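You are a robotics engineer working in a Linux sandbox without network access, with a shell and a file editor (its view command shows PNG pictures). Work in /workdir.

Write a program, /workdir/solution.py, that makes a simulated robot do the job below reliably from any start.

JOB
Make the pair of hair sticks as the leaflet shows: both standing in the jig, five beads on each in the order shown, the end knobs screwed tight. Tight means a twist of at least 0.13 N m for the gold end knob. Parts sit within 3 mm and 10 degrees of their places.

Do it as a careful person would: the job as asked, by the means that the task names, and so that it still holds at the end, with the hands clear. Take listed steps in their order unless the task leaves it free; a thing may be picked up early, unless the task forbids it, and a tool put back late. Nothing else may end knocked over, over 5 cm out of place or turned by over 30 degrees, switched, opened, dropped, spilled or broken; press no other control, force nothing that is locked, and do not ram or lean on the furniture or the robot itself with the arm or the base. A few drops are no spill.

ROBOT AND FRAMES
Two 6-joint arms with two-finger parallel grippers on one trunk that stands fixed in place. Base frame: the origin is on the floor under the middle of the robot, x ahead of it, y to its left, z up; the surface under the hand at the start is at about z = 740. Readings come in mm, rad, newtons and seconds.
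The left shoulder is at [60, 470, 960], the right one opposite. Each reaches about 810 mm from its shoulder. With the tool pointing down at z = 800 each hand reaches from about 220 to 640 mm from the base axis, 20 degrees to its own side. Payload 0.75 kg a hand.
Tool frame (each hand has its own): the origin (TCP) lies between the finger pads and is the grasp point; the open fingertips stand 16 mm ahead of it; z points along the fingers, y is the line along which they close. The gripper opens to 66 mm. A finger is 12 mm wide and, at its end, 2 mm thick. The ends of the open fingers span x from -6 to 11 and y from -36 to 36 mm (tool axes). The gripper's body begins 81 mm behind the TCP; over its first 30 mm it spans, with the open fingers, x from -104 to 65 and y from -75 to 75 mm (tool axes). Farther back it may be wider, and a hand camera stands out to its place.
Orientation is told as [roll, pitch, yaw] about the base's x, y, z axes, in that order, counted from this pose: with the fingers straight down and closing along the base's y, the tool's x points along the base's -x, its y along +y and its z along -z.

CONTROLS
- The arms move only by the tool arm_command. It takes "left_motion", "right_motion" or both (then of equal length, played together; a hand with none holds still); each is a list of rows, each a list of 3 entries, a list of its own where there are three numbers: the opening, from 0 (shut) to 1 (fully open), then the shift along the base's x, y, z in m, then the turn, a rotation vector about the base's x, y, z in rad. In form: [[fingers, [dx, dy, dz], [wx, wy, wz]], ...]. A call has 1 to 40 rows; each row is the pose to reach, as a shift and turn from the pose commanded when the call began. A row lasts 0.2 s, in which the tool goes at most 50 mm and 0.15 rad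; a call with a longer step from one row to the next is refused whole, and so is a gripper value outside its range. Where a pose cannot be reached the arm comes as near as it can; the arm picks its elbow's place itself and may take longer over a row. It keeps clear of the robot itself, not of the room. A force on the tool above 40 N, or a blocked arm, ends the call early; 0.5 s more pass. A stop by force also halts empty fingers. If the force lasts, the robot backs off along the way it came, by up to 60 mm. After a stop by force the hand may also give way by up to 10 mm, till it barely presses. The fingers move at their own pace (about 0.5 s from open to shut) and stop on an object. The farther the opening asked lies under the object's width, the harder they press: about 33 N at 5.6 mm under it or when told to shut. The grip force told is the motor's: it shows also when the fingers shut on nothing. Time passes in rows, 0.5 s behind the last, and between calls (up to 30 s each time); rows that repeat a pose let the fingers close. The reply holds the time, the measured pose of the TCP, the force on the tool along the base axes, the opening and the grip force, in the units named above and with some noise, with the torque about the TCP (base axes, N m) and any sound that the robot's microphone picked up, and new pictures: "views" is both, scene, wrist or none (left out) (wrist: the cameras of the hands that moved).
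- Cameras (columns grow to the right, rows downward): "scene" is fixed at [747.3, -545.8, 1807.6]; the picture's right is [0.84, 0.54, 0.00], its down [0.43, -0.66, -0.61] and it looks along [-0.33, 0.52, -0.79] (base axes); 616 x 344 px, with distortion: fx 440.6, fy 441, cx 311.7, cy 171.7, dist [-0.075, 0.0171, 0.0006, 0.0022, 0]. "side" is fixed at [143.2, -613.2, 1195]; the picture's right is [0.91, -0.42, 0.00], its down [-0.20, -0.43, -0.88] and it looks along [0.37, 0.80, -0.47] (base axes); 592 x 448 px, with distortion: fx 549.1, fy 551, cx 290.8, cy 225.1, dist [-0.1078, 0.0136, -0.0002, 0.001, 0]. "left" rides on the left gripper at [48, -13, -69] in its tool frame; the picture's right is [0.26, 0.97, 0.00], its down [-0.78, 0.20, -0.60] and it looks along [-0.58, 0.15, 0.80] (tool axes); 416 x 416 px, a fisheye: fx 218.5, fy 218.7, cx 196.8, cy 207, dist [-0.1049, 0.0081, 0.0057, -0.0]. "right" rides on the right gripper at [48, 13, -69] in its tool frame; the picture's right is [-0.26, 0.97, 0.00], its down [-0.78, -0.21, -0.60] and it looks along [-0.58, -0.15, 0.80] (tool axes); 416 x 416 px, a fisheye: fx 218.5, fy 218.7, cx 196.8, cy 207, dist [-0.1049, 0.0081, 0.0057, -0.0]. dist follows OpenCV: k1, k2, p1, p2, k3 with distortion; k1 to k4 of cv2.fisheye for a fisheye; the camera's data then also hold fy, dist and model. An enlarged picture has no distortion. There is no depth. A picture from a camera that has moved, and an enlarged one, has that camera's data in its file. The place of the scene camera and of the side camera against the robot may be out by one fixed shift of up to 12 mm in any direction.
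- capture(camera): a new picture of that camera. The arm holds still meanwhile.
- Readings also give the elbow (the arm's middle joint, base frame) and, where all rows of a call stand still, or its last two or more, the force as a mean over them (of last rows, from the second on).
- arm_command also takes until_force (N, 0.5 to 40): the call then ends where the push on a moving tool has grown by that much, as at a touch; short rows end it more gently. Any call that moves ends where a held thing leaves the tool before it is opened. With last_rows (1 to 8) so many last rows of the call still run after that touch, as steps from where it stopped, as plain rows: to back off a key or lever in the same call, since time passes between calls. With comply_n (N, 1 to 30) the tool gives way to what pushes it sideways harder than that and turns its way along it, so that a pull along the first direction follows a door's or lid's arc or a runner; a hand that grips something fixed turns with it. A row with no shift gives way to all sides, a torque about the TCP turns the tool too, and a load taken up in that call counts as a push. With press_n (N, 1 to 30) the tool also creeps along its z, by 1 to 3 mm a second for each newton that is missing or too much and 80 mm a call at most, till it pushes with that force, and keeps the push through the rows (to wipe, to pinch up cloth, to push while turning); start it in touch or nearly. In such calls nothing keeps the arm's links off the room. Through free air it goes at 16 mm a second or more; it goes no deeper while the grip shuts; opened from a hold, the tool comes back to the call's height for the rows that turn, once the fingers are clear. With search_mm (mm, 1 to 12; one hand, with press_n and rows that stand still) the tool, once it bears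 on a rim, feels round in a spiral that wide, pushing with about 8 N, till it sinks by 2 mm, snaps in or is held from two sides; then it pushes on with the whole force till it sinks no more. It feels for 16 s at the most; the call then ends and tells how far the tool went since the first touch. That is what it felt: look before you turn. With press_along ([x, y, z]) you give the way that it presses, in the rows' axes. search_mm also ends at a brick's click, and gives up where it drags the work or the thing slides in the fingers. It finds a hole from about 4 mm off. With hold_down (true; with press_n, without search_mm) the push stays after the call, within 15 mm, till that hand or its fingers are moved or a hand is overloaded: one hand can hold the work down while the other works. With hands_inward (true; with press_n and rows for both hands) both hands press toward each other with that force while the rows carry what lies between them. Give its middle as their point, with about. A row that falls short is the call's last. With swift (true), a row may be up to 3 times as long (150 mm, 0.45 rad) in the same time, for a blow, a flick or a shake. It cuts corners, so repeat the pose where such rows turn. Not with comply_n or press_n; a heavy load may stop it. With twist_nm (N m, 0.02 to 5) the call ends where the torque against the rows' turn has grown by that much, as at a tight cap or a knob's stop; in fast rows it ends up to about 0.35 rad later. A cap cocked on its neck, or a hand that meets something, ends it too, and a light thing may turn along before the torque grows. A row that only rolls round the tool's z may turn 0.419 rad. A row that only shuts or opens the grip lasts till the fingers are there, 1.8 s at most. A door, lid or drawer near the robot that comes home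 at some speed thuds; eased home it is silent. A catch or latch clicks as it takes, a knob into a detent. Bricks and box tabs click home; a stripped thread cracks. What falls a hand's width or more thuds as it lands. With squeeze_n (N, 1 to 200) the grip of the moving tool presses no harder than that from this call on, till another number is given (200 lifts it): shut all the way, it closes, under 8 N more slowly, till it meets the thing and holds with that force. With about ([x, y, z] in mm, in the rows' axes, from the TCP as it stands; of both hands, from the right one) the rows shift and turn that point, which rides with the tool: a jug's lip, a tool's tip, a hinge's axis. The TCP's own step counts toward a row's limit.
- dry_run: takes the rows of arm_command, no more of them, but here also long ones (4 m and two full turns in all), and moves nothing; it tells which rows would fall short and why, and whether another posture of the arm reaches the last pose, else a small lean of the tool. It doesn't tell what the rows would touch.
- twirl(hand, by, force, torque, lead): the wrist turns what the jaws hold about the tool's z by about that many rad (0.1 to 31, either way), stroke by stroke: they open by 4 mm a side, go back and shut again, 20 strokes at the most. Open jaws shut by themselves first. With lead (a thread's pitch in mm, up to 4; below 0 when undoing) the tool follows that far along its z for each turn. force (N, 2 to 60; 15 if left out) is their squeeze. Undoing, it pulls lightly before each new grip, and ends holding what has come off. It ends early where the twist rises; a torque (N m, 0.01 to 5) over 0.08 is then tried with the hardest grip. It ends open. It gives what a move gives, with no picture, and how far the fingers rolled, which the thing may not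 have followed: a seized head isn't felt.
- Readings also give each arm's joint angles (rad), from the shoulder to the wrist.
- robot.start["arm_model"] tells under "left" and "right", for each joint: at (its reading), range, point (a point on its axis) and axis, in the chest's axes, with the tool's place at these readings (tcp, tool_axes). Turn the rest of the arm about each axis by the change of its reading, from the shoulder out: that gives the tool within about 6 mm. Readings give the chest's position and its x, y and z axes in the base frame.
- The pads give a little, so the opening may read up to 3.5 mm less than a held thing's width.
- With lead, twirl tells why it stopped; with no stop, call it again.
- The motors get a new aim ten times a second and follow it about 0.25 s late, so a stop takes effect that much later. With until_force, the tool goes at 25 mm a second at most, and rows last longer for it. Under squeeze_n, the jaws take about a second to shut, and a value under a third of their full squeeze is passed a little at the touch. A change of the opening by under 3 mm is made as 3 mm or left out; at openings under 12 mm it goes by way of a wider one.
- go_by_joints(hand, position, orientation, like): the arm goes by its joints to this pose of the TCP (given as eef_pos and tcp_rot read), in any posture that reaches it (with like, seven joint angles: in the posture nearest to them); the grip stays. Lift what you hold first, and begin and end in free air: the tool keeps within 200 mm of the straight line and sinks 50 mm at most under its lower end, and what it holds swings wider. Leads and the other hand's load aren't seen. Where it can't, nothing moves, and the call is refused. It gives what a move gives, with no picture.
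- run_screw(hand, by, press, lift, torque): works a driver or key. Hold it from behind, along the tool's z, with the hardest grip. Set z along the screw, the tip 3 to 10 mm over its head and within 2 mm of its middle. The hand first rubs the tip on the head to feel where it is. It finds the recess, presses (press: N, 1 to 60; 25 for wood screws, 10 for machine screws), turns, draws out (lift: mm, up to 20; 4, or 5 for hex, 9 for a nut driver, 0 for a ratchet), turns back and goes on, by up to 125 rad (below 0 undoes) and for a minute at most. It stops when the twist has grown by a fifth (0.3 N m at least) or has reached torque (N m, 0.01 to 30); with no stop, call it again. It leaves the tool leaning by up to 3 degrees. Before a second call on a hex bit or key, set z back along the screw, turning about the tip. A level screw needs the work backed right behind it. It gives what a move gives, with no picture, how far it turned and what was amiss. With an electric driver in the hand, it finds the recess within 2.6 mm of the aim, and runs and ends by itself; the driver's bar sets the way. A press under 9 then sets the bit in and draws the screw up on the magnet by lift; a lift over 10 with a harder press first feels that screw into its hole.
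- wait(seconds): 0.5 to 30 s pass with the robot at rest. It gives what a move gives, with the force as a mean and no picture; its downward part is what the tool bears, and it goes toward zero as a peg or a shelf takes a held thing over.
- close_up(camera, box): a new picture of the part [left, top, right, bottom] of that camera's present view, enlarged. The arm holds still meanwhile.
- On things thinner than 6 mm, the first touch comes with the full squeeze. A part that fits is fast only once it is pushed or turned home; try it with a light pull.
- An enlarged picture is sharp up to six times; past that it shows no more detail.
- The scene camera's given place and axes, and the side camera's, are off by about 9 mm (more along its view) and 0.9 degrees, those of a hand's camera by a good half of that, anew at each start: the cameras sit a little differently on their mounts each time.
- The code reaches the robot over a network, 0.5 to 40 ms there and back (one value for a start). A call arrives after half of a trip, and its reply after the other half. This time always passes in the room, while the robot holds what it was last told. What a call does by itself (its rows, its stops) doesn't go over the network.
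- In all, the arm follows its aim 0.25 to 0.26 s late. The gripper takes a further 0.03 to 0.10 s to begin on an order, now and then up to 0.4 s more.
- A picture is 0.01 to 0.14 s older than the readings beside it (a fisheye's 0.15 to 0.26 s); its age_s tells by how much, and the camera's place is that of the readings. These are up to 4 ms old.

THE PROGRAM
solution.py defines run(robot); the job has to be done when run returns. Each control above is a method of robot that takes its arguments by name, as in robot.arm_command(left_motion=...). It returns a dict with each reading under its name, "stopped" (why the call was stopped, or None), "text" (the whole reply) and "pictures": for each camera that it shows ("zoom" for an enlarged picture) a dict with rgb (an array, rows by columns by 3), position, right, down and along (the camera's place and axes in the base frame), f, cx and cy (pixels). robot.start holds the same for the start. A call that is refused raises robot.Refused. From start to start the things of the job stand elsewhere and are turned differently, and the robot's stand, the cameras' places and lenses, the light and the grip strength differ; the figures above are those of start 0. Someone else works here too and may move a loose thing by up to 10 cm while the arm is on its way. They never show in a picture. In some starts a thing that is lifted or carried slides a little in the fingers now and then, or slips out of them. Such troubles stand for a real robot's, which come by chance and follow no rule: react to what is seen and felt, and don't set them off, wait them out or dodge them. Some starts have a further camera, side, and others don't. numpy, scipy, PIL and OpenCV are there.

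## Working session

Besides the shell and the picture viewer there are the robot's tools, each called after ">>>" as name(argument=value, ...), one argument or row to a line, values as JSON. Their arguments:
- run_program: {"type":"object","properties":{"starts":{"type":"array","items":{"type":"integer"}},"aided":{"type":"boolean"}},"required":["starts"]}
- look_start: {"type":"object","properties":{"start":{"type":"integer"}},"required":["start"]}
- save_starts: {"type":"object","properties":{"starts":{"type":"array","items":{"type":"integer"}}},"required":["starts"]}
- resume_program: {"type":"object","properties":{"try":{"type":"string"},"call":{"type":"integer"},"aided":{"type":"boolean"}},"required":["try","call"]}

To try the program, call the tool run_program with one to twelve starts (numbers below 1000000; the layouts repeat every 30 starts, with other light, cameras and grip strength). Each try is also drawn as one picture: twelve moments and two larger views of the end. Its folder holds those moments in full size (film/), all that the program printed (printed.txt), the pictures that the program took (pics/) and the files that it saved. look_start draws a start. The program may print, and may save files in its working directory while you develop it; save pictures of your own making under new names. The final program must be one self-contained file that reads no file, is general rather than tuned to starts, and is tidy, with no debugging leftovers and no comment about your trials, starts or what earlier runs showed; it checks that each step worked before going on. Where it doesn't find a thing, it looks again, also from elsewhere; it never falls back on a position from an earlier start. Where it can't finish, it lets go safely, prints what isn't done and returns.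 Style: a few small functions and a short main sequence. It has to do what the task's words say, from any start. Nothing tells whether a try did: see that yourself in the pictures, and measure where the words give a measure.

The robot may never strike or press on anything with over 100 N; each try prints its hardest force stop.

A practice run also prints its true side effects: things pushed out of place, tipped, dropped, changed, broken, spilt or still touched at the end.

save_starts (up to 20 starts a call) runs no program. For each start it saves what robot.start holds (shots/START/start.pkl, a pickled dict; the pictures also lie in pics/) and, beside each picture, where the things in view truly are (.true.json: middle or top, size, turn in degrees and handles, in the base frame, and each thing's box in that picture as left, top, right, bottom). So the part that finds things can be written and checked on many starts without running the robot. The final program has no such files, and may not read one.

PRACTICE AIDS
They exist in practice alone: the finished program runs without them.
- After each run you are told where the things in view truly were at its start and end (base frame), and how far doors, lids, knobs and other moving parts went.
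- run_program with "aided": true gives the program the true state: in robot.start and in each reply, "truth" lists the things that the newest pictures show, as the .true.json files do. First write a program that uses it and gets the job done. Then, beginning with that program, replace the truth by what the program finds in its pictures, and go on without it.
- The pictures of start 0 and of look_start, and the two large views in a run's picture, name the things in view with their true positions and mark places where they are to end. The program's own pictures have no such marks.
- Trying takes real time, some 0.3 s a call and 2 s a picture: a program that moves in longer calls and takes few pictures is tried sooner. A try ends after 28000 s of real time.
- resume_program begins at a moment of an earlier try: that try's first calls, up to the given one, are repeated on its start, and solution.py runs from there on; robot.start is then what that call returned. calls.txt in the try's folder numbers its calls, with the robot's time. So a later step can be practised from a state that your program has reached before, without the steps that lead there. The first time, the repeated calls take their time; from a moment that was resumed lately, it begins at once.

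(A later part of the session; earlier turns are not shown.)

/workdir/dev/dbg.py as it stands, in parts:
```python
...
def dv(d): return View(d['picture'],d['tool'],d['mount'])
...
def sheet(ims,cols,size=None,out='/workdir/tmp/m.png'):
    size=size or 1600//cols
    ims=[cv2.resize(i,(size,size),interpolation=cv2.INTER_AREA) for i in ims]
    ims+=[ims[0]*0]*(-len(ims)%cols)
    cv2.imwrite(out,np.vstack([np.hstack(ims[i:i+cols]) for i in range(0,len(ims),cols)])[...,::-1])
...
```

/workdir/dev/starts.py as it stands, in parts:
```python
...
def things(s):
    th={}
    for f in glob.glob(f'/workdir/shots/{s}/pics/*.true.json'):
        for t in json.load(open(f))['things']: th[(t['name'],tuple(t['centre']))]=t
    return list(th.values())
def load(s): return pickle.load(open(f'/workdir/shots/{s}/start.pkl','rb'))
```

View /workdir/tmp/m.png

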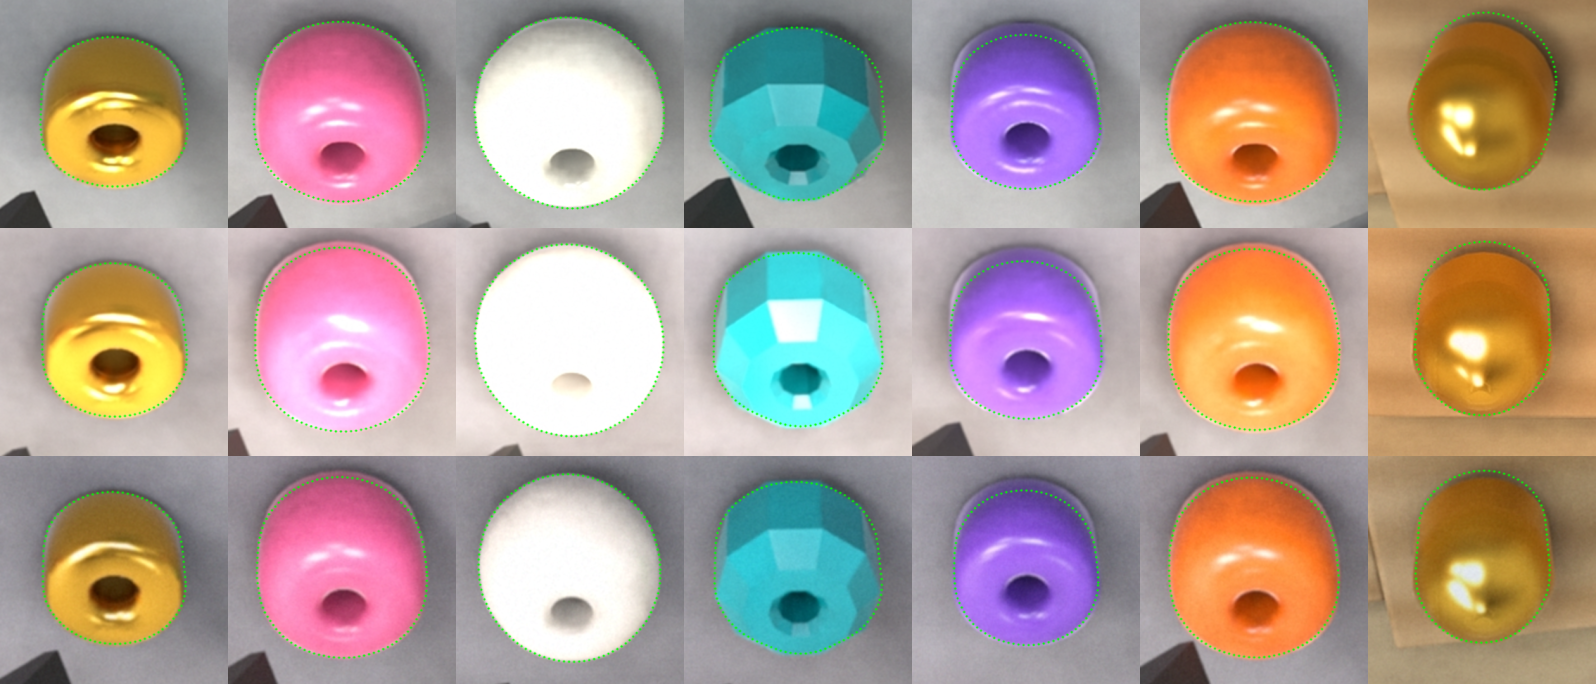

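```bash
cd /workdir && ls -la . dev runs | head -80 && cat dev/core.py
```

```text
.:
total 56
drwxr-xr-x  8 agent agent  4096 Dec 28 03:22 .
drwxr-xr-x 22 root  root   4096 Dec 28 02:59 ..
drwxr-xr-x  2 agent agent  4096 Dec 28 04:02 dev
drwxr-xr-x  2 agent agent  4096 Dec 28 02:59 pics
drwxr-xr-x 20 agent agent  4096 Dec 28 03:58 runs
drwxr-xr-x 32 agent agent  4096 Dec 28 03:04 shots
-rw-r--r--  1 agent agent 20040 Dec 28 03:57 solution.py
drwxr-xr-x  3 agent agent  4096 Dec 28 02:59 start0
drwxr-xr-x  2 agent agent  4096 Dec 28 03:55 tmp

dev:
total 92
drwxr-xr-x 2 agent agent  4096 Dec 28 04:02 .
drwxr-xr-x 8 agent agent  4096 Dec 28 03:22 ..
-rw-r--r-- 1 agent agent  1931 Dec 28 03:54 calib_data.py
-rw-r--r-- 1 agent agent 17985 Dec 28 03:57 core.py
-rw-r--r-- 1 agent agent  1251 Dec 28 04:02 dbg.py
-rw-r--r-- 1 agent agent   738 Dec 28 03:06 e1.py
-rw-r--r-- 1 agent agent   552 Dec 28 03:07 e2.py
-rw-r--r-- 1 agent agent  1871 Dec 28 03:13 e3.py
-rw-r--r-- 1 agent agent  2255 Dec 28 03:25 e4.py
-rw-r--r-- 1 agent agent  1023 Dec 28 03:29 e5.py
-rw-r--r-- 1 agent agent   576 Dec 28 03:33 e6.py
-rw-r--r-- 1 agent agent   954 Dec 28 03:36 e7.py
-rw-r--r-- 1 agent agent  1738 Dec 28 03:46 e8.py
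-rw-r--r-- 1 agent agent  1546 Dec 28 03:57 e9.py
-rw-r--r-- 1 agent agent  4448 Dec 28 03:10 lib0.py
-rw-r--r-- 1 agent agent   295 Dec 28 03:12 starts.py
-rw-r--r-- 1 agent agent  5080 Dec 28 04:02 vision.py

runs:
total 80
drwxr-xr-x 20 agent agent 4096 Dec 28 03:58 .
drwxr-xr-x  8 agent agent 4096 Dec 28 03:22 ..
drwxr-xr-x  3 agent agent 4096 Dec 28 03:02 002_start1
drwxr-xr-x  4 agent agent 4096 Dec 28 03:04 004_start3
drwxr-xr-x  4 agent agent 4096 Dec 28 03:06 005_start0
drwxr-xr-x  4 agent agent 4096 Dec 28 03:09 006_start0
drwxr-xr-x  4 agent agent 4096 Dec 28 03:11 007_start1
drwxr-xr-x  4 agent agent 4096 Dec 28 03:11 007_start2
drwxr-xr-x  4 agent agent 4096 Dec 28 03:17 008_start0
drwxr-xr-x  4 agent agent 4096 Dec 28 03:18 008_start1
drwxr-xr-x  4 agent agent 4096 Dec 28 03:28 009_start3
drwxr-xr-x  4 agent agent 4096 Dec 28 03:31 010_start3
drwxr-xr-x  4 agent agent 4096 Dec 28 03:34 011_start3
drwxr-xr-x  4 agent agent 4096 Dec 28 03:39 012_start0
drwxr-xr-x  4 agent agent 4096 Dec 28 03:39 012_start8
drwxr-xr-x  4 agent agent 4096 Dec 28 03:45 013_start3
drwxr-xr-x  4 agent agent 4096 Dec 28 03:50 014_start3
drwxr-xr-x  4 agent agent 4096 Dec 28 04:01 015_start0
drwxr-xr-x  4 agent agent 4096 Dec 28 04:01 015_start13
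drwxr-xr-x  4 agent agent 4096 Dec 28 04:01 015_start4
import itertools

import cv2
import numpy as np
from scipy.optimize import least_squares
from scipy.spatial.transform import Rotation

# Lengths are in mm and angles in rad, in the base frame unless said otherwise.
X, Y, Z = np.eye(3)
TABLE = 740.0
FINGERTIP = 16.0            # from the TCP to the ends of the fingers
FULL_OPENING = 66.0
WRIST_REACH = 601.0         # from the shoulder to the wrist, with the elbow still bent a little
FRICTION = np.array([2.2, 4.0, 7.5, 2.7, 4.0, 3.3]) / 1000   # how far each joint trails its aim
SHOULDER_FRICTION, SHOULDER_DROOP = 33e-6, 58e-6             # for each mm that the hand is held out
TRIM_STEP = np.repeat([4.0, 0.02], 3)


class Trouble(Exception):
    """A step has not worked."""


# ---------------------------------------------------------------- geometry

def unit(v):
    v = np.asarray(v, float)
    return v / np.linalg.norm(v, axis=-1, keepdims=True)


def length(v):
    return float(np.linalg.norm(v))


def turn(vector):
    return cv2.Rodrigues(np.asarray(vector, float))[0]


def turn_between(start, end):
    return Rotation.from_matrix(end @ start.T).as_rotvec()


def between(start, end, step, angle):
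    """Evenly spaced poses from one pose to another, the first left out."""
    shift, swing = end[0] - start[0], turn_between(start[1], end[1])
    count = int(max(length(shift) / step, length(swing) / angle)) + 1
    return [(start[0] + shift * share, turn(swing * share) @ start[1]) for share in np.arange(1, count + 1) / count]


def nearest_rotation(matrix):
    u, _, vt = np.linalg.svd(matrix)
    return u @ vt


def level(heading):
    return np.array([np.cos(heading), np.sin(heading), 0.0])


def heading_of(v):
    return float(np.arctan2(v[1], v[0]))


def attitude(heading, lean=0.0):
    """Tool axes with the fingers down, leaning towards the heading, and the camera behind them."""
    return turn(Z * heading) @ turn(-Y * lean) @ np.diag([-1.0, 1.0, -1.0])


class View:
    """A picture, with the true places of its camera and of the tool that carries it."""

    def __init__(self, picture, tool, mount):
        self.picture, self.rgb, self.tool = picture, picture["rgb"], tool
        self.origin, self.axes = tool[0] + tool[1] @ mount[0], tool[1] @ mount[1]
        self.focal = np.array([picture["f"], picture.get("fy", picture["f"])])
        self.middle = np.array([picture["cx"], picture["cy"]])
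        self.fisheye = picture["dist"] if picture.get("model") == "fisheye" else None

    def bend(self, angle):
        return 1 + sum(k * angle ** (2 * i + 2) for i, k in enumerate(self.fisheye))

    def project(self, points):
        local = (np.asarray(points, float) - self.origin) @ self.axes
        across, along = local[..., :2], local[..., 2:]
        if self.fisheye is None:
            return across / np.maximum(along, 1e-3) * self.focal + self.middle
        radius = np.linalg.norm(across, axis=-1, keepdims=True) + 1e-9
        angle = np.minimum(np.arctan2(radius, along), 1.7)
        return across / radius * angle * self.bend(angle) * self.focal + self.middle

    def rays(self, pixels):
        across = (np.asarray(pixels, float) - self.middle) / self.focal
        radius = np.linalg.norm(across, axis=-1, keepdims=True) + 1e-9
        angle = np.arctan(radius)
        if self.fisheye is not None:
            for _ in range(20):
                angle = radius / self.bend(angle)
        return np.concatenate([across / radius * np.sin(angle), np.cos(angle)], -1) @ self.axes.T

    def at_height(self, pixels, z):
        rays = self.rays(pixels)
        return self.origin + rays * (z - self.origin[2]) / rays[..., 2:]

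    def to_tool(self, points):
        return (points - self.tool[0]) @ self.tool[1]

    def from_tool(self, points):
        return self.tool[0] + points @ self.tool[1].T


def triangulate(sights):
    """The point nearest to the rays of all (view, pixel) pairs."""
    across = [np.eye(3) - np.outer(ray, ray) for ray in (view.rays(pixel) for view, pixel in sights)]
    return np.linalg.solve(sum(across), sum(a @ view.origin for a, (view, _) in zip(across, sights)))


# ---------------------------------------------------------------- arms

class Arm:
    """One arm, moved in true poses: the offsets and the friction of its joints are allowed for."""

    JOINTS = [0, 1, 3, 4, 5, 6]

    def __init__(self, robot, side):
        self.robot, self.side = robot, side
        start, model = robot.start, robot.start["arm_model"][side]
        chest, origin = np.array(start["chest axes"]).T, np.array(start["chest position"])
        self.zero, self.limits, points, axes = (
            np.array(model[key])[self.JOINTS] for key in ("at", "range", "point", "axis"))
        self.points, self.axes = origin + points @ chest.T, unit(axes @ chest.T)
        self.home = origin + chest @ model["tcp"], nearest_rotation(chest @ np.array(model["tool_axes"]).T)
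        self.shoulder = self.points[1]
        self.hand_length = length(self.home[0] - self.points[4])
        self.offsets = np.zeros(6)      # true joint angles less the readings
        self.trim = np.zeros(6)         # shift and turn that the aim needs beyond friction and droop
        self.ways = np.zeros(6)         # the way that each joint last turned
        self.lens = start["pictures"][side]
        self.camera_shift = np.zeros(3)
        self.take(start)
        self.aim = self.aim_for(self.joints, 0.6 * np.eye(6)[1])
        self.opening = self.width
        position, axes = self.forward(self.joints)
        self.told_mount = self.mount = (
            (self.lens["position"] - position) @ axes, axes.T @ self.camera_axes(self.lens))

    def take(self, reply):
        """Notes a reply; the coarse joint readings are refined by the tool's reading."""
        self.reply = reply
        rough = np.array(reply[self.side + "_joint angles"])[self.JOINTS]
        position, axes, jacobian = self.forward(rough, jacobian=True)
        read = Rotation.from_euler("xyz", reply[self.side + "_tcp_rot"]).as_matrix() @ attitude(0)
        miss = np.r_[reply[self.side + "_eef_pos"] - position, turn_between(axes, read)]
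        weights = np.repeat([0.005, 0.4], 3)
        self.joints = rough + np.linalg.lstsq(np.vstack([jacobian * weights[:, None], np.eye(6)]),
                                              np.r_[miss * weights, np.zeros(6)], rcond=None)[0]
        self.width = reply[self.side + "_gripper_width"]
        self.force = np.array(reply[self.side + "_wrist_force"])
        return reply

    def forward(self, joints, jacobian=False):
        rotation, shift, axes, points = np.eye(3), np.zeros(3), [], []
        for axis, point, angle in zip(self.axes, self.points, joints - self.zero):
            axes.append(rotation @ axis)
            points.append(rotation @ point + shift)
            step = turn(axis * angle)
            rotation, shift = rotation @ step, shift + rotation @ (point - step @ point)
        position = rotation @ self.home[0] + shift
        if not jacobian:
            return position, rotation @ self.home[1]
        axes = np.array(axes)
        return position, rotation @ self.home[1], np.vstack([np.cross(axes, position - points).T, axes.T])

    def inverse(self, position, rotation, near):
        joints = np.array(near, float)
        for _ in range(60):
            at, axes, jacobian = self.forward(joints, jacobian=True)
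            step = np.linalg.lstsq(jacobian, np.r_[position - at, turn_between(axes, rotation)], rcond=None)[0]
            joints += step * min(1.0, 0.2 / (abs(step).max() + 1e-12))
            if abs(step).max() < 1e-6:
                return joints
        raise Trouble(f"the {self.side} arm cannot reach {np.round(position)}")

    @property
    def pose(self):
        return self.forward(self.joints + self.offsets)

    @property
    def position(self):
        return self.pose[0]

    @property
    def rotation(self):
        return self.pose[1]

    def heading_to(self, point):
        return heading_of(point - self.shoulder)

    def reaches(self, position, rotation, margin=0.0):
        wrist = position - self.hand_length * rotation[:, 2]
        return 200 < length(wrist - self.shoulder) < WRIST_REACH - margin

    def aim_for(self, joints, ways):
        """The pose to command so that joints that turn these ways come to these readings."""
        position, axes = self.forward(joints)
        lever = length((position - 120 * axes[:, 2] - self.shoulder)[:2])
        lead = ways * FRICTION
        lead[1] += lever * (ways[1] * SHOULDER_FRICTION - SHOULDER_DROOP)
        position, axes = self.forward(joints + lead)
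        return position + self.trim[:3], turn(self.trim[3:]) @ axes

    def send(self, aims, **options):
        """Plays one row for each aim, and more where a step would be too long."""
        steps = []
        for aim in aims:
            steps += between(steps[-1] if steps else self.aim, aim, 45.0, 0.14)
        for first in range(0, len(steps), 40):
            rows = [[min(1.0, self.opening / FULL_OPENING), ((position - self.aim[0]) / 1000).tolist(),
                     turn_between(self.aim[1], axes).tolist()] for position, axes in steps[first:first + 40]]
            self.take(self.robot.arm_command(**{self.side + "_motion": rows}, **options))
            self.aim = steps[first:first + 40][-1]
            if self.reply["stopped"]:
                self.aim = self.forward(self.joints)
                raise Trouble(f"the {self.side} arm was stopped: {self.reply['stopped']}")

    def follow(self, path, learn=0.7, **options):
        """Leads the joints along a path of true angles, then eases off so that they stay there."""
        path, aims, ways = np.array(path) - self.offsets, [], np.zeros(6)
        for last, joints in zip([self.joints, *path], path):
            ways = np.clip(ways + (joints - last) / 0.001, -1, 1)
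            aims.append(self.aim_for(joints, ways))
        self.send(aims + [aims[-1]] * 2 + [self.aim_for(path[-1], np.zeros(6))], **options)
        (wanted, wanted_axes), (position, axes) = self.forward(path[-1]), self.forward(self.joints)
        self.trim += learn * np.clip(np.r_[wanted - position, turn_between(axes, wanted_axes)],
                                     -TRIM_STEP, TRIM_STEP)

    def route(self, poses, step):
        """Joint angles along straight lines from here through the poses."""
        path = [self.joints + self.offsets]
        for start, end in zip([self.pose, *poses], poses):
            for position, axes in between(start, end, step, min(0.12, step / 100)):
                path.append(self.inverse(position, axes, path[-1]))
        if np.any(np.array(path[1:]) < self.limits[:, 0]) or np.any(np.array(path[1:]) > self.limits[:, 1]):
            raise Trouble(f"the way of the {self.side} arm passes a joint's stop")
        return path[1:]

    def move(self, *poses, step=30.0, **options):
        self.follow(self.route(poses, step), **options)

    def settle(self, position, rotation, within=0.5, onward=-Z, tries=6):
        """Comes to a pose by short run-ups, every joint turning as it will on the way onward."""
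        target = self.inverse(position, rotation, self.joints + self.offsets)
        rates = np.linalg.solve(self.forward(target, jacobian=True)[2], np.r_[onward, 0, 0, 0])
        run_up = 4.0 * rates + np.where(rates > -1e-4, 0.004, -0.004)
        for _ in range(tries):
            miss = self.position - position
            if length(np.cross(miss, onward)) < within and abs(miss @ onward) < 3 * within:
                return
            self.follow(self.route([self.forward(target - run_up)], 10.0)
                        + [target - run_up * share for share in (1, 0.5, 0)])

    def grip(self, opening, **options):
        self.opening = max(0.0, opening)
        self.send([self.aim] * 3, **options)

    @staticmethod
    def camera_axes(picture):
        return nearest_rotation(np.array([picture["right"], picture["down"], picture["along"]]).T)

    def joints_in(self, picture, near):
        """The joint readings that a picture was taken with."""
        axes = self.camera_axes(picture) @ self.told_mount[1].T
        return self.inverse(picture["position"] - self.camera_shift - axes @ self.told_mount[0], axes, near)

    def view_of(self, picture, joints):
        return View(picture, self.forward(joints + self.offsets), self.mount)

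    def look(self):
        picture = self.robot.capture(camera=self.side)["pictures"][self.side]
        return self.view_of(picture, self.joints_in(picture, self.joints))

    def look_closely(self, point, radius):
        """An enlarged picture of what lies within the radius of a point."""
        wide = self.view_of(self.lens, self.joints)
        middle = wide.project(point)
        half = max(24.0, radius / length(point - wide.origin) * wide.focal[0])
        size = np.array(wide.rgb.shape[1::-1])
        low = np.clip(middle - half, 0, size - 2 * half)
        picture = self.robot.close_up(camera=self.side, box=[int(v) for v in (*low, *(low + 2 * half))])["pictures"]["zoom"]
        return self.view_of(picture, self.joints_in(picture, self.joints))


# ---------------------------------------------------------------- calibration

def steady_picture(views):
    """What all views of a hand camera share: the dark fingers on a light ground."""
    return np.percentile([cv2.cvtColor(view.rgb, cv2.COLOR_RGB2GRAY) for view in views], 85, axis=0)


def matched_rays(views, facing):
    """Rows (view, view, ray, ray) for features seen twice, found in pictures redrawn to face one way."""
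    steady = steady_picture(views)
    scenery = cv2.erode(np.uint8(steady > 0.5 * np.percentile(steady, 80)), np.ones((9, 9)))
    grid = np.stack([*np.meshgrid(*[np.arange(-450, 450) / 360] * 2), np.ones((900, 900))], -1) @ facing.T
    sift, features = cv2.SIFT_create(2000, contrastThreshold=0.015, enable_precise_upscale=True), []
    for view in views:
        pixels = view.project(view.origin + grid).astype(np.float32)
        grey = cv2.remap(cv2.cvtColor(view.rgb, cv2.COLOR_RGB2GRAY), pixels, None, cv2.INTER_CUBIC)
        points = sift.detect(grey, cv2.remap(scenery, pixels, None, cv2.INTER_NEAREST))
        points = list({point.pt: point for point in points}.values())
        for point in points:
            point.angle = 0.0
        if len(points) > 10:
            points, looks = sift.compute(grey, points)
            rays = unit([[(p.pt[0] - 450) / 360, (p.pt[1] - 450) / 360, 1] for p in points])
            features.append((views.index(view), rays @ facing.T @ view.axes, looks))
    return [(i, j, *rays_i[best.queryIdx], *rays_j[best.trainIdx])
            for (i, rays_i, looks_i), (j, rays_j, looks_j) in itertools.combinations(features, 2)
            for best, second in cv2.BFMatcher().knnMatch(looks_i, looks_j, k=2)
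            if best.distance < 0.7 * second.distance]


def fit_offsets(arm, shots):
    """Fits the joints' offsets and the camera's mount so that all shots (picture, joints) agree."""
    views = [arm.view_of(*shot) for shot in shots]
    pairs = np.reshape(matched_rays(views, attitude(0)) + matched_rays(views, attitude(0, 1.2)), (-1, 8))
    pairs = pairs[np.sum(pairs[:, 2:5] * pairs[:, 5:], axis=1) < np.cos(0.02)]
    first, second = pairs[:, :2].astype(int).T
    spread = np.r_[1e-4, 0.002, 0.002, 0.06, 0.06, 0.06, [5.0] * 3, [0.008] * 3]

    def gaps(values):
        values = values * spread
        arm.offsets = values[:6]
        arm.mount = arm.told_mount[0] + values[6:9], turn(values[9:]) @ arm.told_mount[1]
        views = [arm.view_of(*shot) for shot in shots]
        origins, axes = np.array([v.origin for v in views]), np.array([v.axes for v in views])
        a = np.einsum("nij,nj->ni", axes[first], pairs[:, 2:5])
        b = np.einsum("nij,nj->ni", axes[second], pairs[:, 5:])
        base = unit(origins[second] - origins[first])
        return np.sum(np.cross(a, b) * base, 1) / np.sqrt(np.sum(np.cross(a, base) ** 2 + np.cross(b, base) ** 2, 1))

    def misfit(values, scale):
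        misses = gaps(values) / scale
        return np.r_[np.sign(misses) * np.sqrt(np.log1p(misses ** 2)), 4 * values]

    values = np.zeros(12)
    for scale in (0.02, 0.005, 0.0015):
        values = least_squares(misfit, values, args=(scale,), max_nfev=25).x
    return int(np.sum(abs(gaps(values)) < 0.002))


def survey(arm):
    """Takes a picture at each station; returns the shots (picture, joints)."""
    pictures, joints = [], []
    for pose in stations(arm):
        arm.move(pose)
        pictures.append(arm.look().picture)
        joints.append(arm.joints)
    poses = [arm.forward(j) for j in joints]
    fit = np.linalg.lstsq(np.vstack([np.c_[axes, np.eye(3)] for _, axes in poses]),
                          np.hstack([p["position"] - at for p, (at, _) in zip(pictures, poses)]), rcond=None)[0]
    arm.told_mount = arm.mount = (
        fit[:3], nearest_rotation(sum(axes.T @ arm.camera_axes(p) for p, (_, axes) in zip(pictures, poses))))
    arm.camera_shift = fit[3:]
    return [(picture, arm.joints_in(picture, near)) for picture, near in zip(pictures, joints)]


def stations(arm):
    """Poses high over the table, turned and tilted every way, on the arm's own side."""
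    side = np.sign(arm.shoulder[1])
    table = [(330, 330, 950, 0.0, 0.0, 0.0), (400, 380, 900, -0.7, 0.1, 0.3), (430, 300, 900, -1.4, -0.2, 0.0),
             (330, 260, 910, -0.9, 0.5, -0.3), (420, 220, 920, 0.5, 0.1, 0.35), (380, 150, 900, 0.0, 0.6, 0.0),
             (440, 90, 950, -0.6, 0.3, 0.0), (350, 80, 930, -1.5, 0.0, 0.25), (350, 90, 900, -0.7, 0.5, 0.2),
             (330, 130, 970, -0.3, -0.3, -0.2), (400, 130, 900, 0.4, 0.0, 0.0), (300, 200, 900, 0.1, 0.2, -0.35),
             (420, 200, 980, -0.4, 0.6, 0.3), (370, 250, 930, -0.5, 0.0, 0.0)]
    return [(np.array([x, side * y, z]), attitude(side * heading, lean) @ turn(X * side * roll))
            for x, y, z, heading, lean, roll in table]
```

```bash
cd /workdir && cat dev/vision.py dev/dbg.py dev/starts.py dev/e9.py
```

```text
# ---------------------------------------------------------------- outlines

def lathe(profile, sides=36):
    """Points on a body of revolution about z, from its (height, radius) pairs."""
    return np.array([radius * level(angle) + height * Z for height, radius in profile
                     for angle in np.arange(sides) * 2 * np.pi / sides])


def rounded(height, radius, end_radius, power):
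    """A bead about its middle."""
    return lathe([(share * height / 2, radius - (radius - end_radius) * abs(share) ** power)
                  for share in np.sin(np.linspace(-1, 1, 13) * np.pi / 2)])


def outline(view, parts, spacing):
    """Points on the outline of some convex parts, and its outward normals in the picture."""
    hulls = [cv2.convexHull(np.float32(view.project(part)), returnPoints=False)[:, 0] for part in parts]
    rings = [part[np.r_[hull, hull[0]]] for part, hull in zip(parts, hulls)]
    points, normals = [], []
    for ring in rings:
        steps = np.diff(view.project(ring), axis=0)
        run = np.r_[0, np.cumsum(np.linalg.norm(steps, axis=1))]
        at = np.arange(spacing / 2, run[-1], spacing)
        rim = np.column_stack([np.interp(at, run, ring[:, k]) for k in range(3)])
        pixels = view.project(rim)
        free = np.all((pixels > 3) & (pixels < np.array(view.rgb.shape[1::-1]) - 4), axis=1)
        for other in rings:
            if other is not ring:
                contour = np.float32(view.project(other))
                free &= np.array([cv2.pointPolygonTest(contour, pixel, True) < -1 for pixel in pixels.tolist()])
        points.append(rim[free])
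        normals.append(unit(steps[np.searchsorted(run, at[free]) - 1] @ [[0, -1], [1, 0]]))
    return np.vstack(points), np.vstack(normals)


def slopes(view, blur):
    """The gradients of brightness and of two colour ratios, as an array (row, column, channel, xy)."""
    red, green, blue = np.log(cv2.GaussianBlur(np.float32(view.rgb), (0, 0), blur) + 25).transpose(2, 0, 1)
    layers = np.dstack([(red + green + blue) / 4, red - green, blue - green])
    return np.stack(np.gradient(layers, axis=(1, 0)), axis=-1) * blur


def best_shift(view, parts, reach):
    """The shift in pixels, within reach, at which an outline agrees best with the picture's edges."""
    points, normals = outline(view, parts, 5.0)
    field = slopes(view, 2.5)
    field = field / (np.linalg.norm(field, axis=(2, 3), keepdims=True) + 0.012)
    field = np.pad(field, [(reach, reach), (reach, reach), (0, 0), (0, 0)])
    score = sum(np.linalg.norm(field[row:row + 2 * reach + 1:2, column:column + 2 * reach + 1:2] @ normal, axis=2) ** 2
                for (column, row), normal in zip(np.rint(view.project(points)).astype(int), normals))
    return np.array(np.unravel_index(np.argmax(score), score.shape))[::-1] * 2 - reach


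def nearest_edges(field, pixels, normals, reach):
    """How far along each normal the clearest edge lies, and how clear it is (0 to 1)."""
    steps = np.arange(-2 * reach, 2 * reach + 0.1, 0.25)
    places = np.float32(pixels[:, None] + steps[:, None] * normals[:, None])
    across = sum(cv2.remap(field[..., k].copy(), places, None, cv2.INTER_CUBIC) * normals[:, None, None, k]
                 for k in range(2))
    strength = np.linalg.norm(across, axis=2)
    peaks = strength * (strength >= np.roll(strength, 1, 1)) * (strength >= np.roll(strength, -1, 1))
    peaks[:, [0, -1]] = 0
    clear = peaks / (peaks + 0.015)
    best = np.argmax(clear * np.exp(-0.5 * (steps / reach) ** 2), axis=1)
    return steps[best], clear[np.arange(len(best)), best]


def fit_outline(view, parts, pose, reach, spread, tilt=0.0):
    """Fits convex parts to a picture's edges, from a guess at their pose that may be reach mm off.

    spread (mm along x, y, z) and tilt say how firmly the guess is held. Returns the pose and the
    share of the outline that was found.
    """
    def placed(values):
        return pose[0] + values[:3] * spread, turn(values[3:] * tilt) @ pose[1]

    def bodies(values):
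        position, axes = placed(values)
        return [position + part @ axes.T for part in parts]

    values, field = np.zeros(6), slopes(view, 1.2)
    shift = best_shift(view, bodies(values), int(reach * view.focal[0] / length(pose[0] - view.origin)))
    for search in (None, 5.0, 3.0, 2.0, 2.0):
        points, normals = outline(view, bodies(values), 4.0)
        pixels, (position, axes) = view.project(points), placed(values)
        own = (points - position) @ axes
        gaps, clear = nearest_edges(field, pixels, normals, search) if search else (normals @ shift, 1.0)

        def misses(values):
            position, axes = placed(values)
            return np.sum((view.project(position + own @ axes.T) - pixels) * normals, axis=1) - gaps

        def misfit(values):
            soft = (search or 100.0) / 2
            return np.r_[clear * soft * np.arctan(misses(values) / soft) / 3, values]

        values = least_squares(misfit, values).x
    return placed(values), float(np.mean((abs(misses(values)) < 1.5) & (clear > 0.3)))
import pickle, time
np.set_printoptions(precision=2, suppress=True, linewidth=200)
def truth(r,name): return [np.array(t['centre']) for t in r['truth'] if name in t['name']]
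KEEP={}
def keep(name,obj):
    KEEP.setdefault(name,[]).append(obj)
def vd(v): return dict(picture=v.picture,tool=v.tool,mount=(v.to_tool(v.origin),v.tool[1].T@v.axes))
def dv(d): return View(d['picture'],d['tool'],d['mount'])
def dump(): pickle.dump(KEEP,open('K.pkl','wb'))
class FakeRobot:
    def __init__(s,start): s.start=start
def draw(view,parts,pose,im=None,k=2,col=(0,255,0)):
    if im is None: im=cv2.resize(view.rgb,None,fx=k,fy=k,interpolation=cv2.INTER_CUBIC)
    pts,n=outline(view,[pose[0]+p@pose[1].T for p in parts],4.0)
    for p in view.project(pts): cv2.circle(im,tuple(int(round(a)) for a in ((p+.5)*k-.5)*16),int(10*k),col,-1,cv2.LINE_AA,4)
    return im
def sheet(ims,cols,size=None,out='/workdir/tmp/m.png'):
    size=size or 1600//cols
    ims=[cv2.resize(i,(size,size),interpolation=cv2.INTER_AREA) for i in ims]
    ims+=[ims[0]*0]*(-len(ims)%cols)
    cv2.imwrite(out,np.vstack([np.hstack(ims[i:i+cols]) for i in range(0,len(ims),cols)])[...,::-1])
def crop(im,c,h):
    return cv2.getRectSubPix(im,(int(2*h),int(2*h)),(float(c[0]),float(c[1])))
import json,glob
def things(s):
    th={}
    for f in glob.glob(f'/workdir/shots/{s}/pics/*.true.json'):
        for t in json.load(open(f))['things']: th[(t['name'],tuple(t['centre']))]=t
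    return list(th.values())
def load(s): return pickle.load(open(f'/workdir/shots/{s}/start.pkl','rb'))
def run(robot):
    try: main(robot)
    finally: dump()
def main(robot):
    L=Arm(robot,'left'); Rr=Arm(robot,'right'); keep('start',robot.start)
    Rr.move(stations(Rr)[0])
    for A in (L,Rr):
        shots=survey(A); n=fit_offsets(A,shots); keep('shots',shots); keep('cal',(A.told_mount,A.camera_shift,A.mount,A.offsets))
        print(n,np.degrees(A.offsets),A.mount[0]-A.told_mount[0]); A.move(stations(A)[0])
    T=[t for t in robot.start['truth'] if 'bead' in t['name'] and 'tray' not in t['name']]
    seen=set(); Rr.grip(40)
    for t in T:
        if t['name'] in seen: continue
        seen.add(t['name']); c=np.array(t['centre']); R=attitude(Rr.heading_to(c),0.35)
        Rr.move((c+[0,0,60],R),(c+[0,0,35],R)); keep('bead',(t,vd(Rr.look()),vd(Rr.look_closely(c,25))))
        Rr.move((c+[0,0,60],R))
    Rr.move(stations(Rr)[0])
    m=np.mean(truth(robot.start,'stick'),0); jig=m+[52,-222,56]
    L.move((jig+[0,0,60],attitude(-0.3,0.1))); keep('slot',vd(L.look())); keep('slot',vd(L.look_closely(jig,60)))
    L.move((m+[0,0,110],attitude(-1.57,0.0)),(m+[0,0,60],attitude(-1.57,0.0))); keep('stick',vd(L.look()))
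    s=truth(robot.start,'stick')[1]
    L.move((s+[0,10,40],attitude(-1.57,0.45))); keep('stick',vd(L.look())); keep('stick',vd(L.look_closely(s+[0,-20,0],25)))
    L.move((s+[0,10,90],attitude(-0.3,0.1)))
    for k in truth(robot.start,'knob'):
        R=attitude(L.heading_to(k),0.2)
        L.move((k+[0,0,70],R),(k+[0,0,40],R)); keep('knob',(k,vd(L.look()),vd(L.look_closely(k,25))))
    L.move(stations(L)[0])
```

View /workdir/start0/pics/000_side.png

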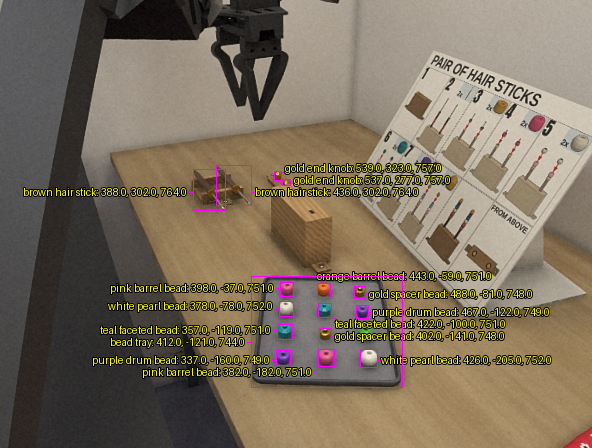

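```bash
cd /workdir && cat > tmp/v1.py <<'EOF'
import os
os.chdir('/workdir')
for f in 'core vision dbg starts'.split(): exec(open(f'dev/{f}.py').read())
K=pickle.load(open('runs/015_start0/K.pkl','rb'))
ims=[dv(d).rgb for d in K['slot']+K['stick']]+[dv(K['knob'][0][2]).rgb]
sheet(ims,3,520)
for t in things(0): print(t)
EOF
python3 tmp/v1.py
```

```text
{'name': 'brown hair stick', 'centre': [388.0, 302.0, 764.0], 'size': [14.0, 14.0, 194.0], 'yaw': 0.0, 'tilt': 90, 'foot_top_z': [757.0, 772.0], 'box': [149, 120, 259, 152]}
{'name': 'gold spacer bead', 'centre': [402.0, -141.0, 748.0], 'size': [15.0, 14.0, 9.0], 'yaw': -116.0, 'tilt': 0, 'foot_top_z': [744.0, 753.0], 'box': [24, 108, 32, 117]}
{'name': 'pink barrel bead', 'centre': [398.0, -37.0, 751.0], 'size': [18.0, 17.0, 14.0], 'yaw': -116.0, 'tilt': 0, 'foot_top_z': [744.0, 758.0], 'box': [49, 106, 59, 117]}
{'name': 'white pearl bead', 'centre': [426.0, -205.0, 752.0], 'size': [20.0, 19.0, 16.0], 'yaw': -116.0, 'tilt': 0, 'foot_top_z': [744.0, 760.0], 'box': [10, 116, 19, 127]}
{'name': 'teal faceted bead', 'centre': [422.0, -100.0, 751.0], 'size': [18.0, 17.0, 14.0], 'yaw': -116.0, 'tilt': 0, 'foot_top_z': [744.0, 758.0], 'box': [32, 115, 41, 126]}
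{'name': 'purple drum bead', 'centre': [337.0, -160.0, 749.0], 'size': [16.0, 15.0, 11.0], 'yaw': -116.0, 'tilt': 0, 'foot_top_z': [744.0, 755.0], 'box': [22, 83, 32, 94]}
{'name': 'brown hair stick', 'centre': [436.0, 302.0, 764.0], 'size': [14.0, 14.0, 194.0], 'yaw': 0.0, 'tilt': 90, 'foot_top_z': [757.0, 772.0], 'box': [145, 144, 250, 175]}
{'name': 'gold spacer bead', 'centre': [488.0, -81.0, 748.0], 'size': [15.0, 14.0, 9.0], 'yaw': -116.0, 'tilt': 0, 'foot_top_z': [744.0, 753.0], 'box': [37, 141, 44, 149]}
{'name': 'pink barrel bead', 'centre': [382.0, -182.0, 751.0], 'size': [18.0, 17.0, 14.0], 'yaw': -116.0, 'tilt': 0, 'foot_top_z': [744.0, 758.0], 'box': [15, 99, 25, 111]}
{'name': 'white pearl bead', 'centre': [378.0, -78.0, 752.0], 'size': [20.0, 19.0, 16.0], 'yaw': -116.0, 'tilt': 0, 'foot_top_z': [744.0, 760.0], 'box': [37, 97, 48, 109]}
{'name': 'teal faceted bead', 'centre': [357.0, -119.0, 751.0], 'size': [18.0, 17.0, 14.0], 'yaw': -116.0, 'tilt': 0, 'foot_top_z': [744.0, 758.0], 'box': [29, 89, 39, 101]}
{'name': 'purple drum bead', 'centre': [467.0, -122.0, 749.0], 'size': [16.0, 15.0, 11.0], 'yaw': -116.0, 'tilt': 0, 'foot_top_z': [744.0, 755.0], 'box': [27, 132, 35, 141]}
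{'name': 'gold end knob', 'centre': [539.0, 323.0, 757.0], 'size': [16.0, 16.0, 18.0], 'yaw': -91.0, 'tilt': 0, 'foot_top_z': [748.0, 766.0], 'box': [191, 201, 200, 210]}
{'name': 'gold end knob', 'centre': [537.0, 277.0, 757.0], 'size': [16.0, 16.0, 18.0], 'yaw': -90.0, 'tilt': 0, 'foot_top_z': [748.0, 766.0], 'box': [170, 194, 178, 204]}
{'name': 'orange barrel bead', 'centre': [443.0, -59.0, 751.0], 'size': [18.0, 17.0, 14.0], 'yaw': -116.0, 'tilt': 0, 'foot_top_z': [744.0, 758.0], 'box': [42, 124, 50, 135]}
{'name': 'bead tray', 'centre': [412.0, -121.0, 744.0], 'size': [210.0, 170.0, 9.0], 'yaw': -116.0, 'tilt': 0, 'foot_top_z': [740.0, 749.0], 'box': [0, 43, 93, 160]}
```

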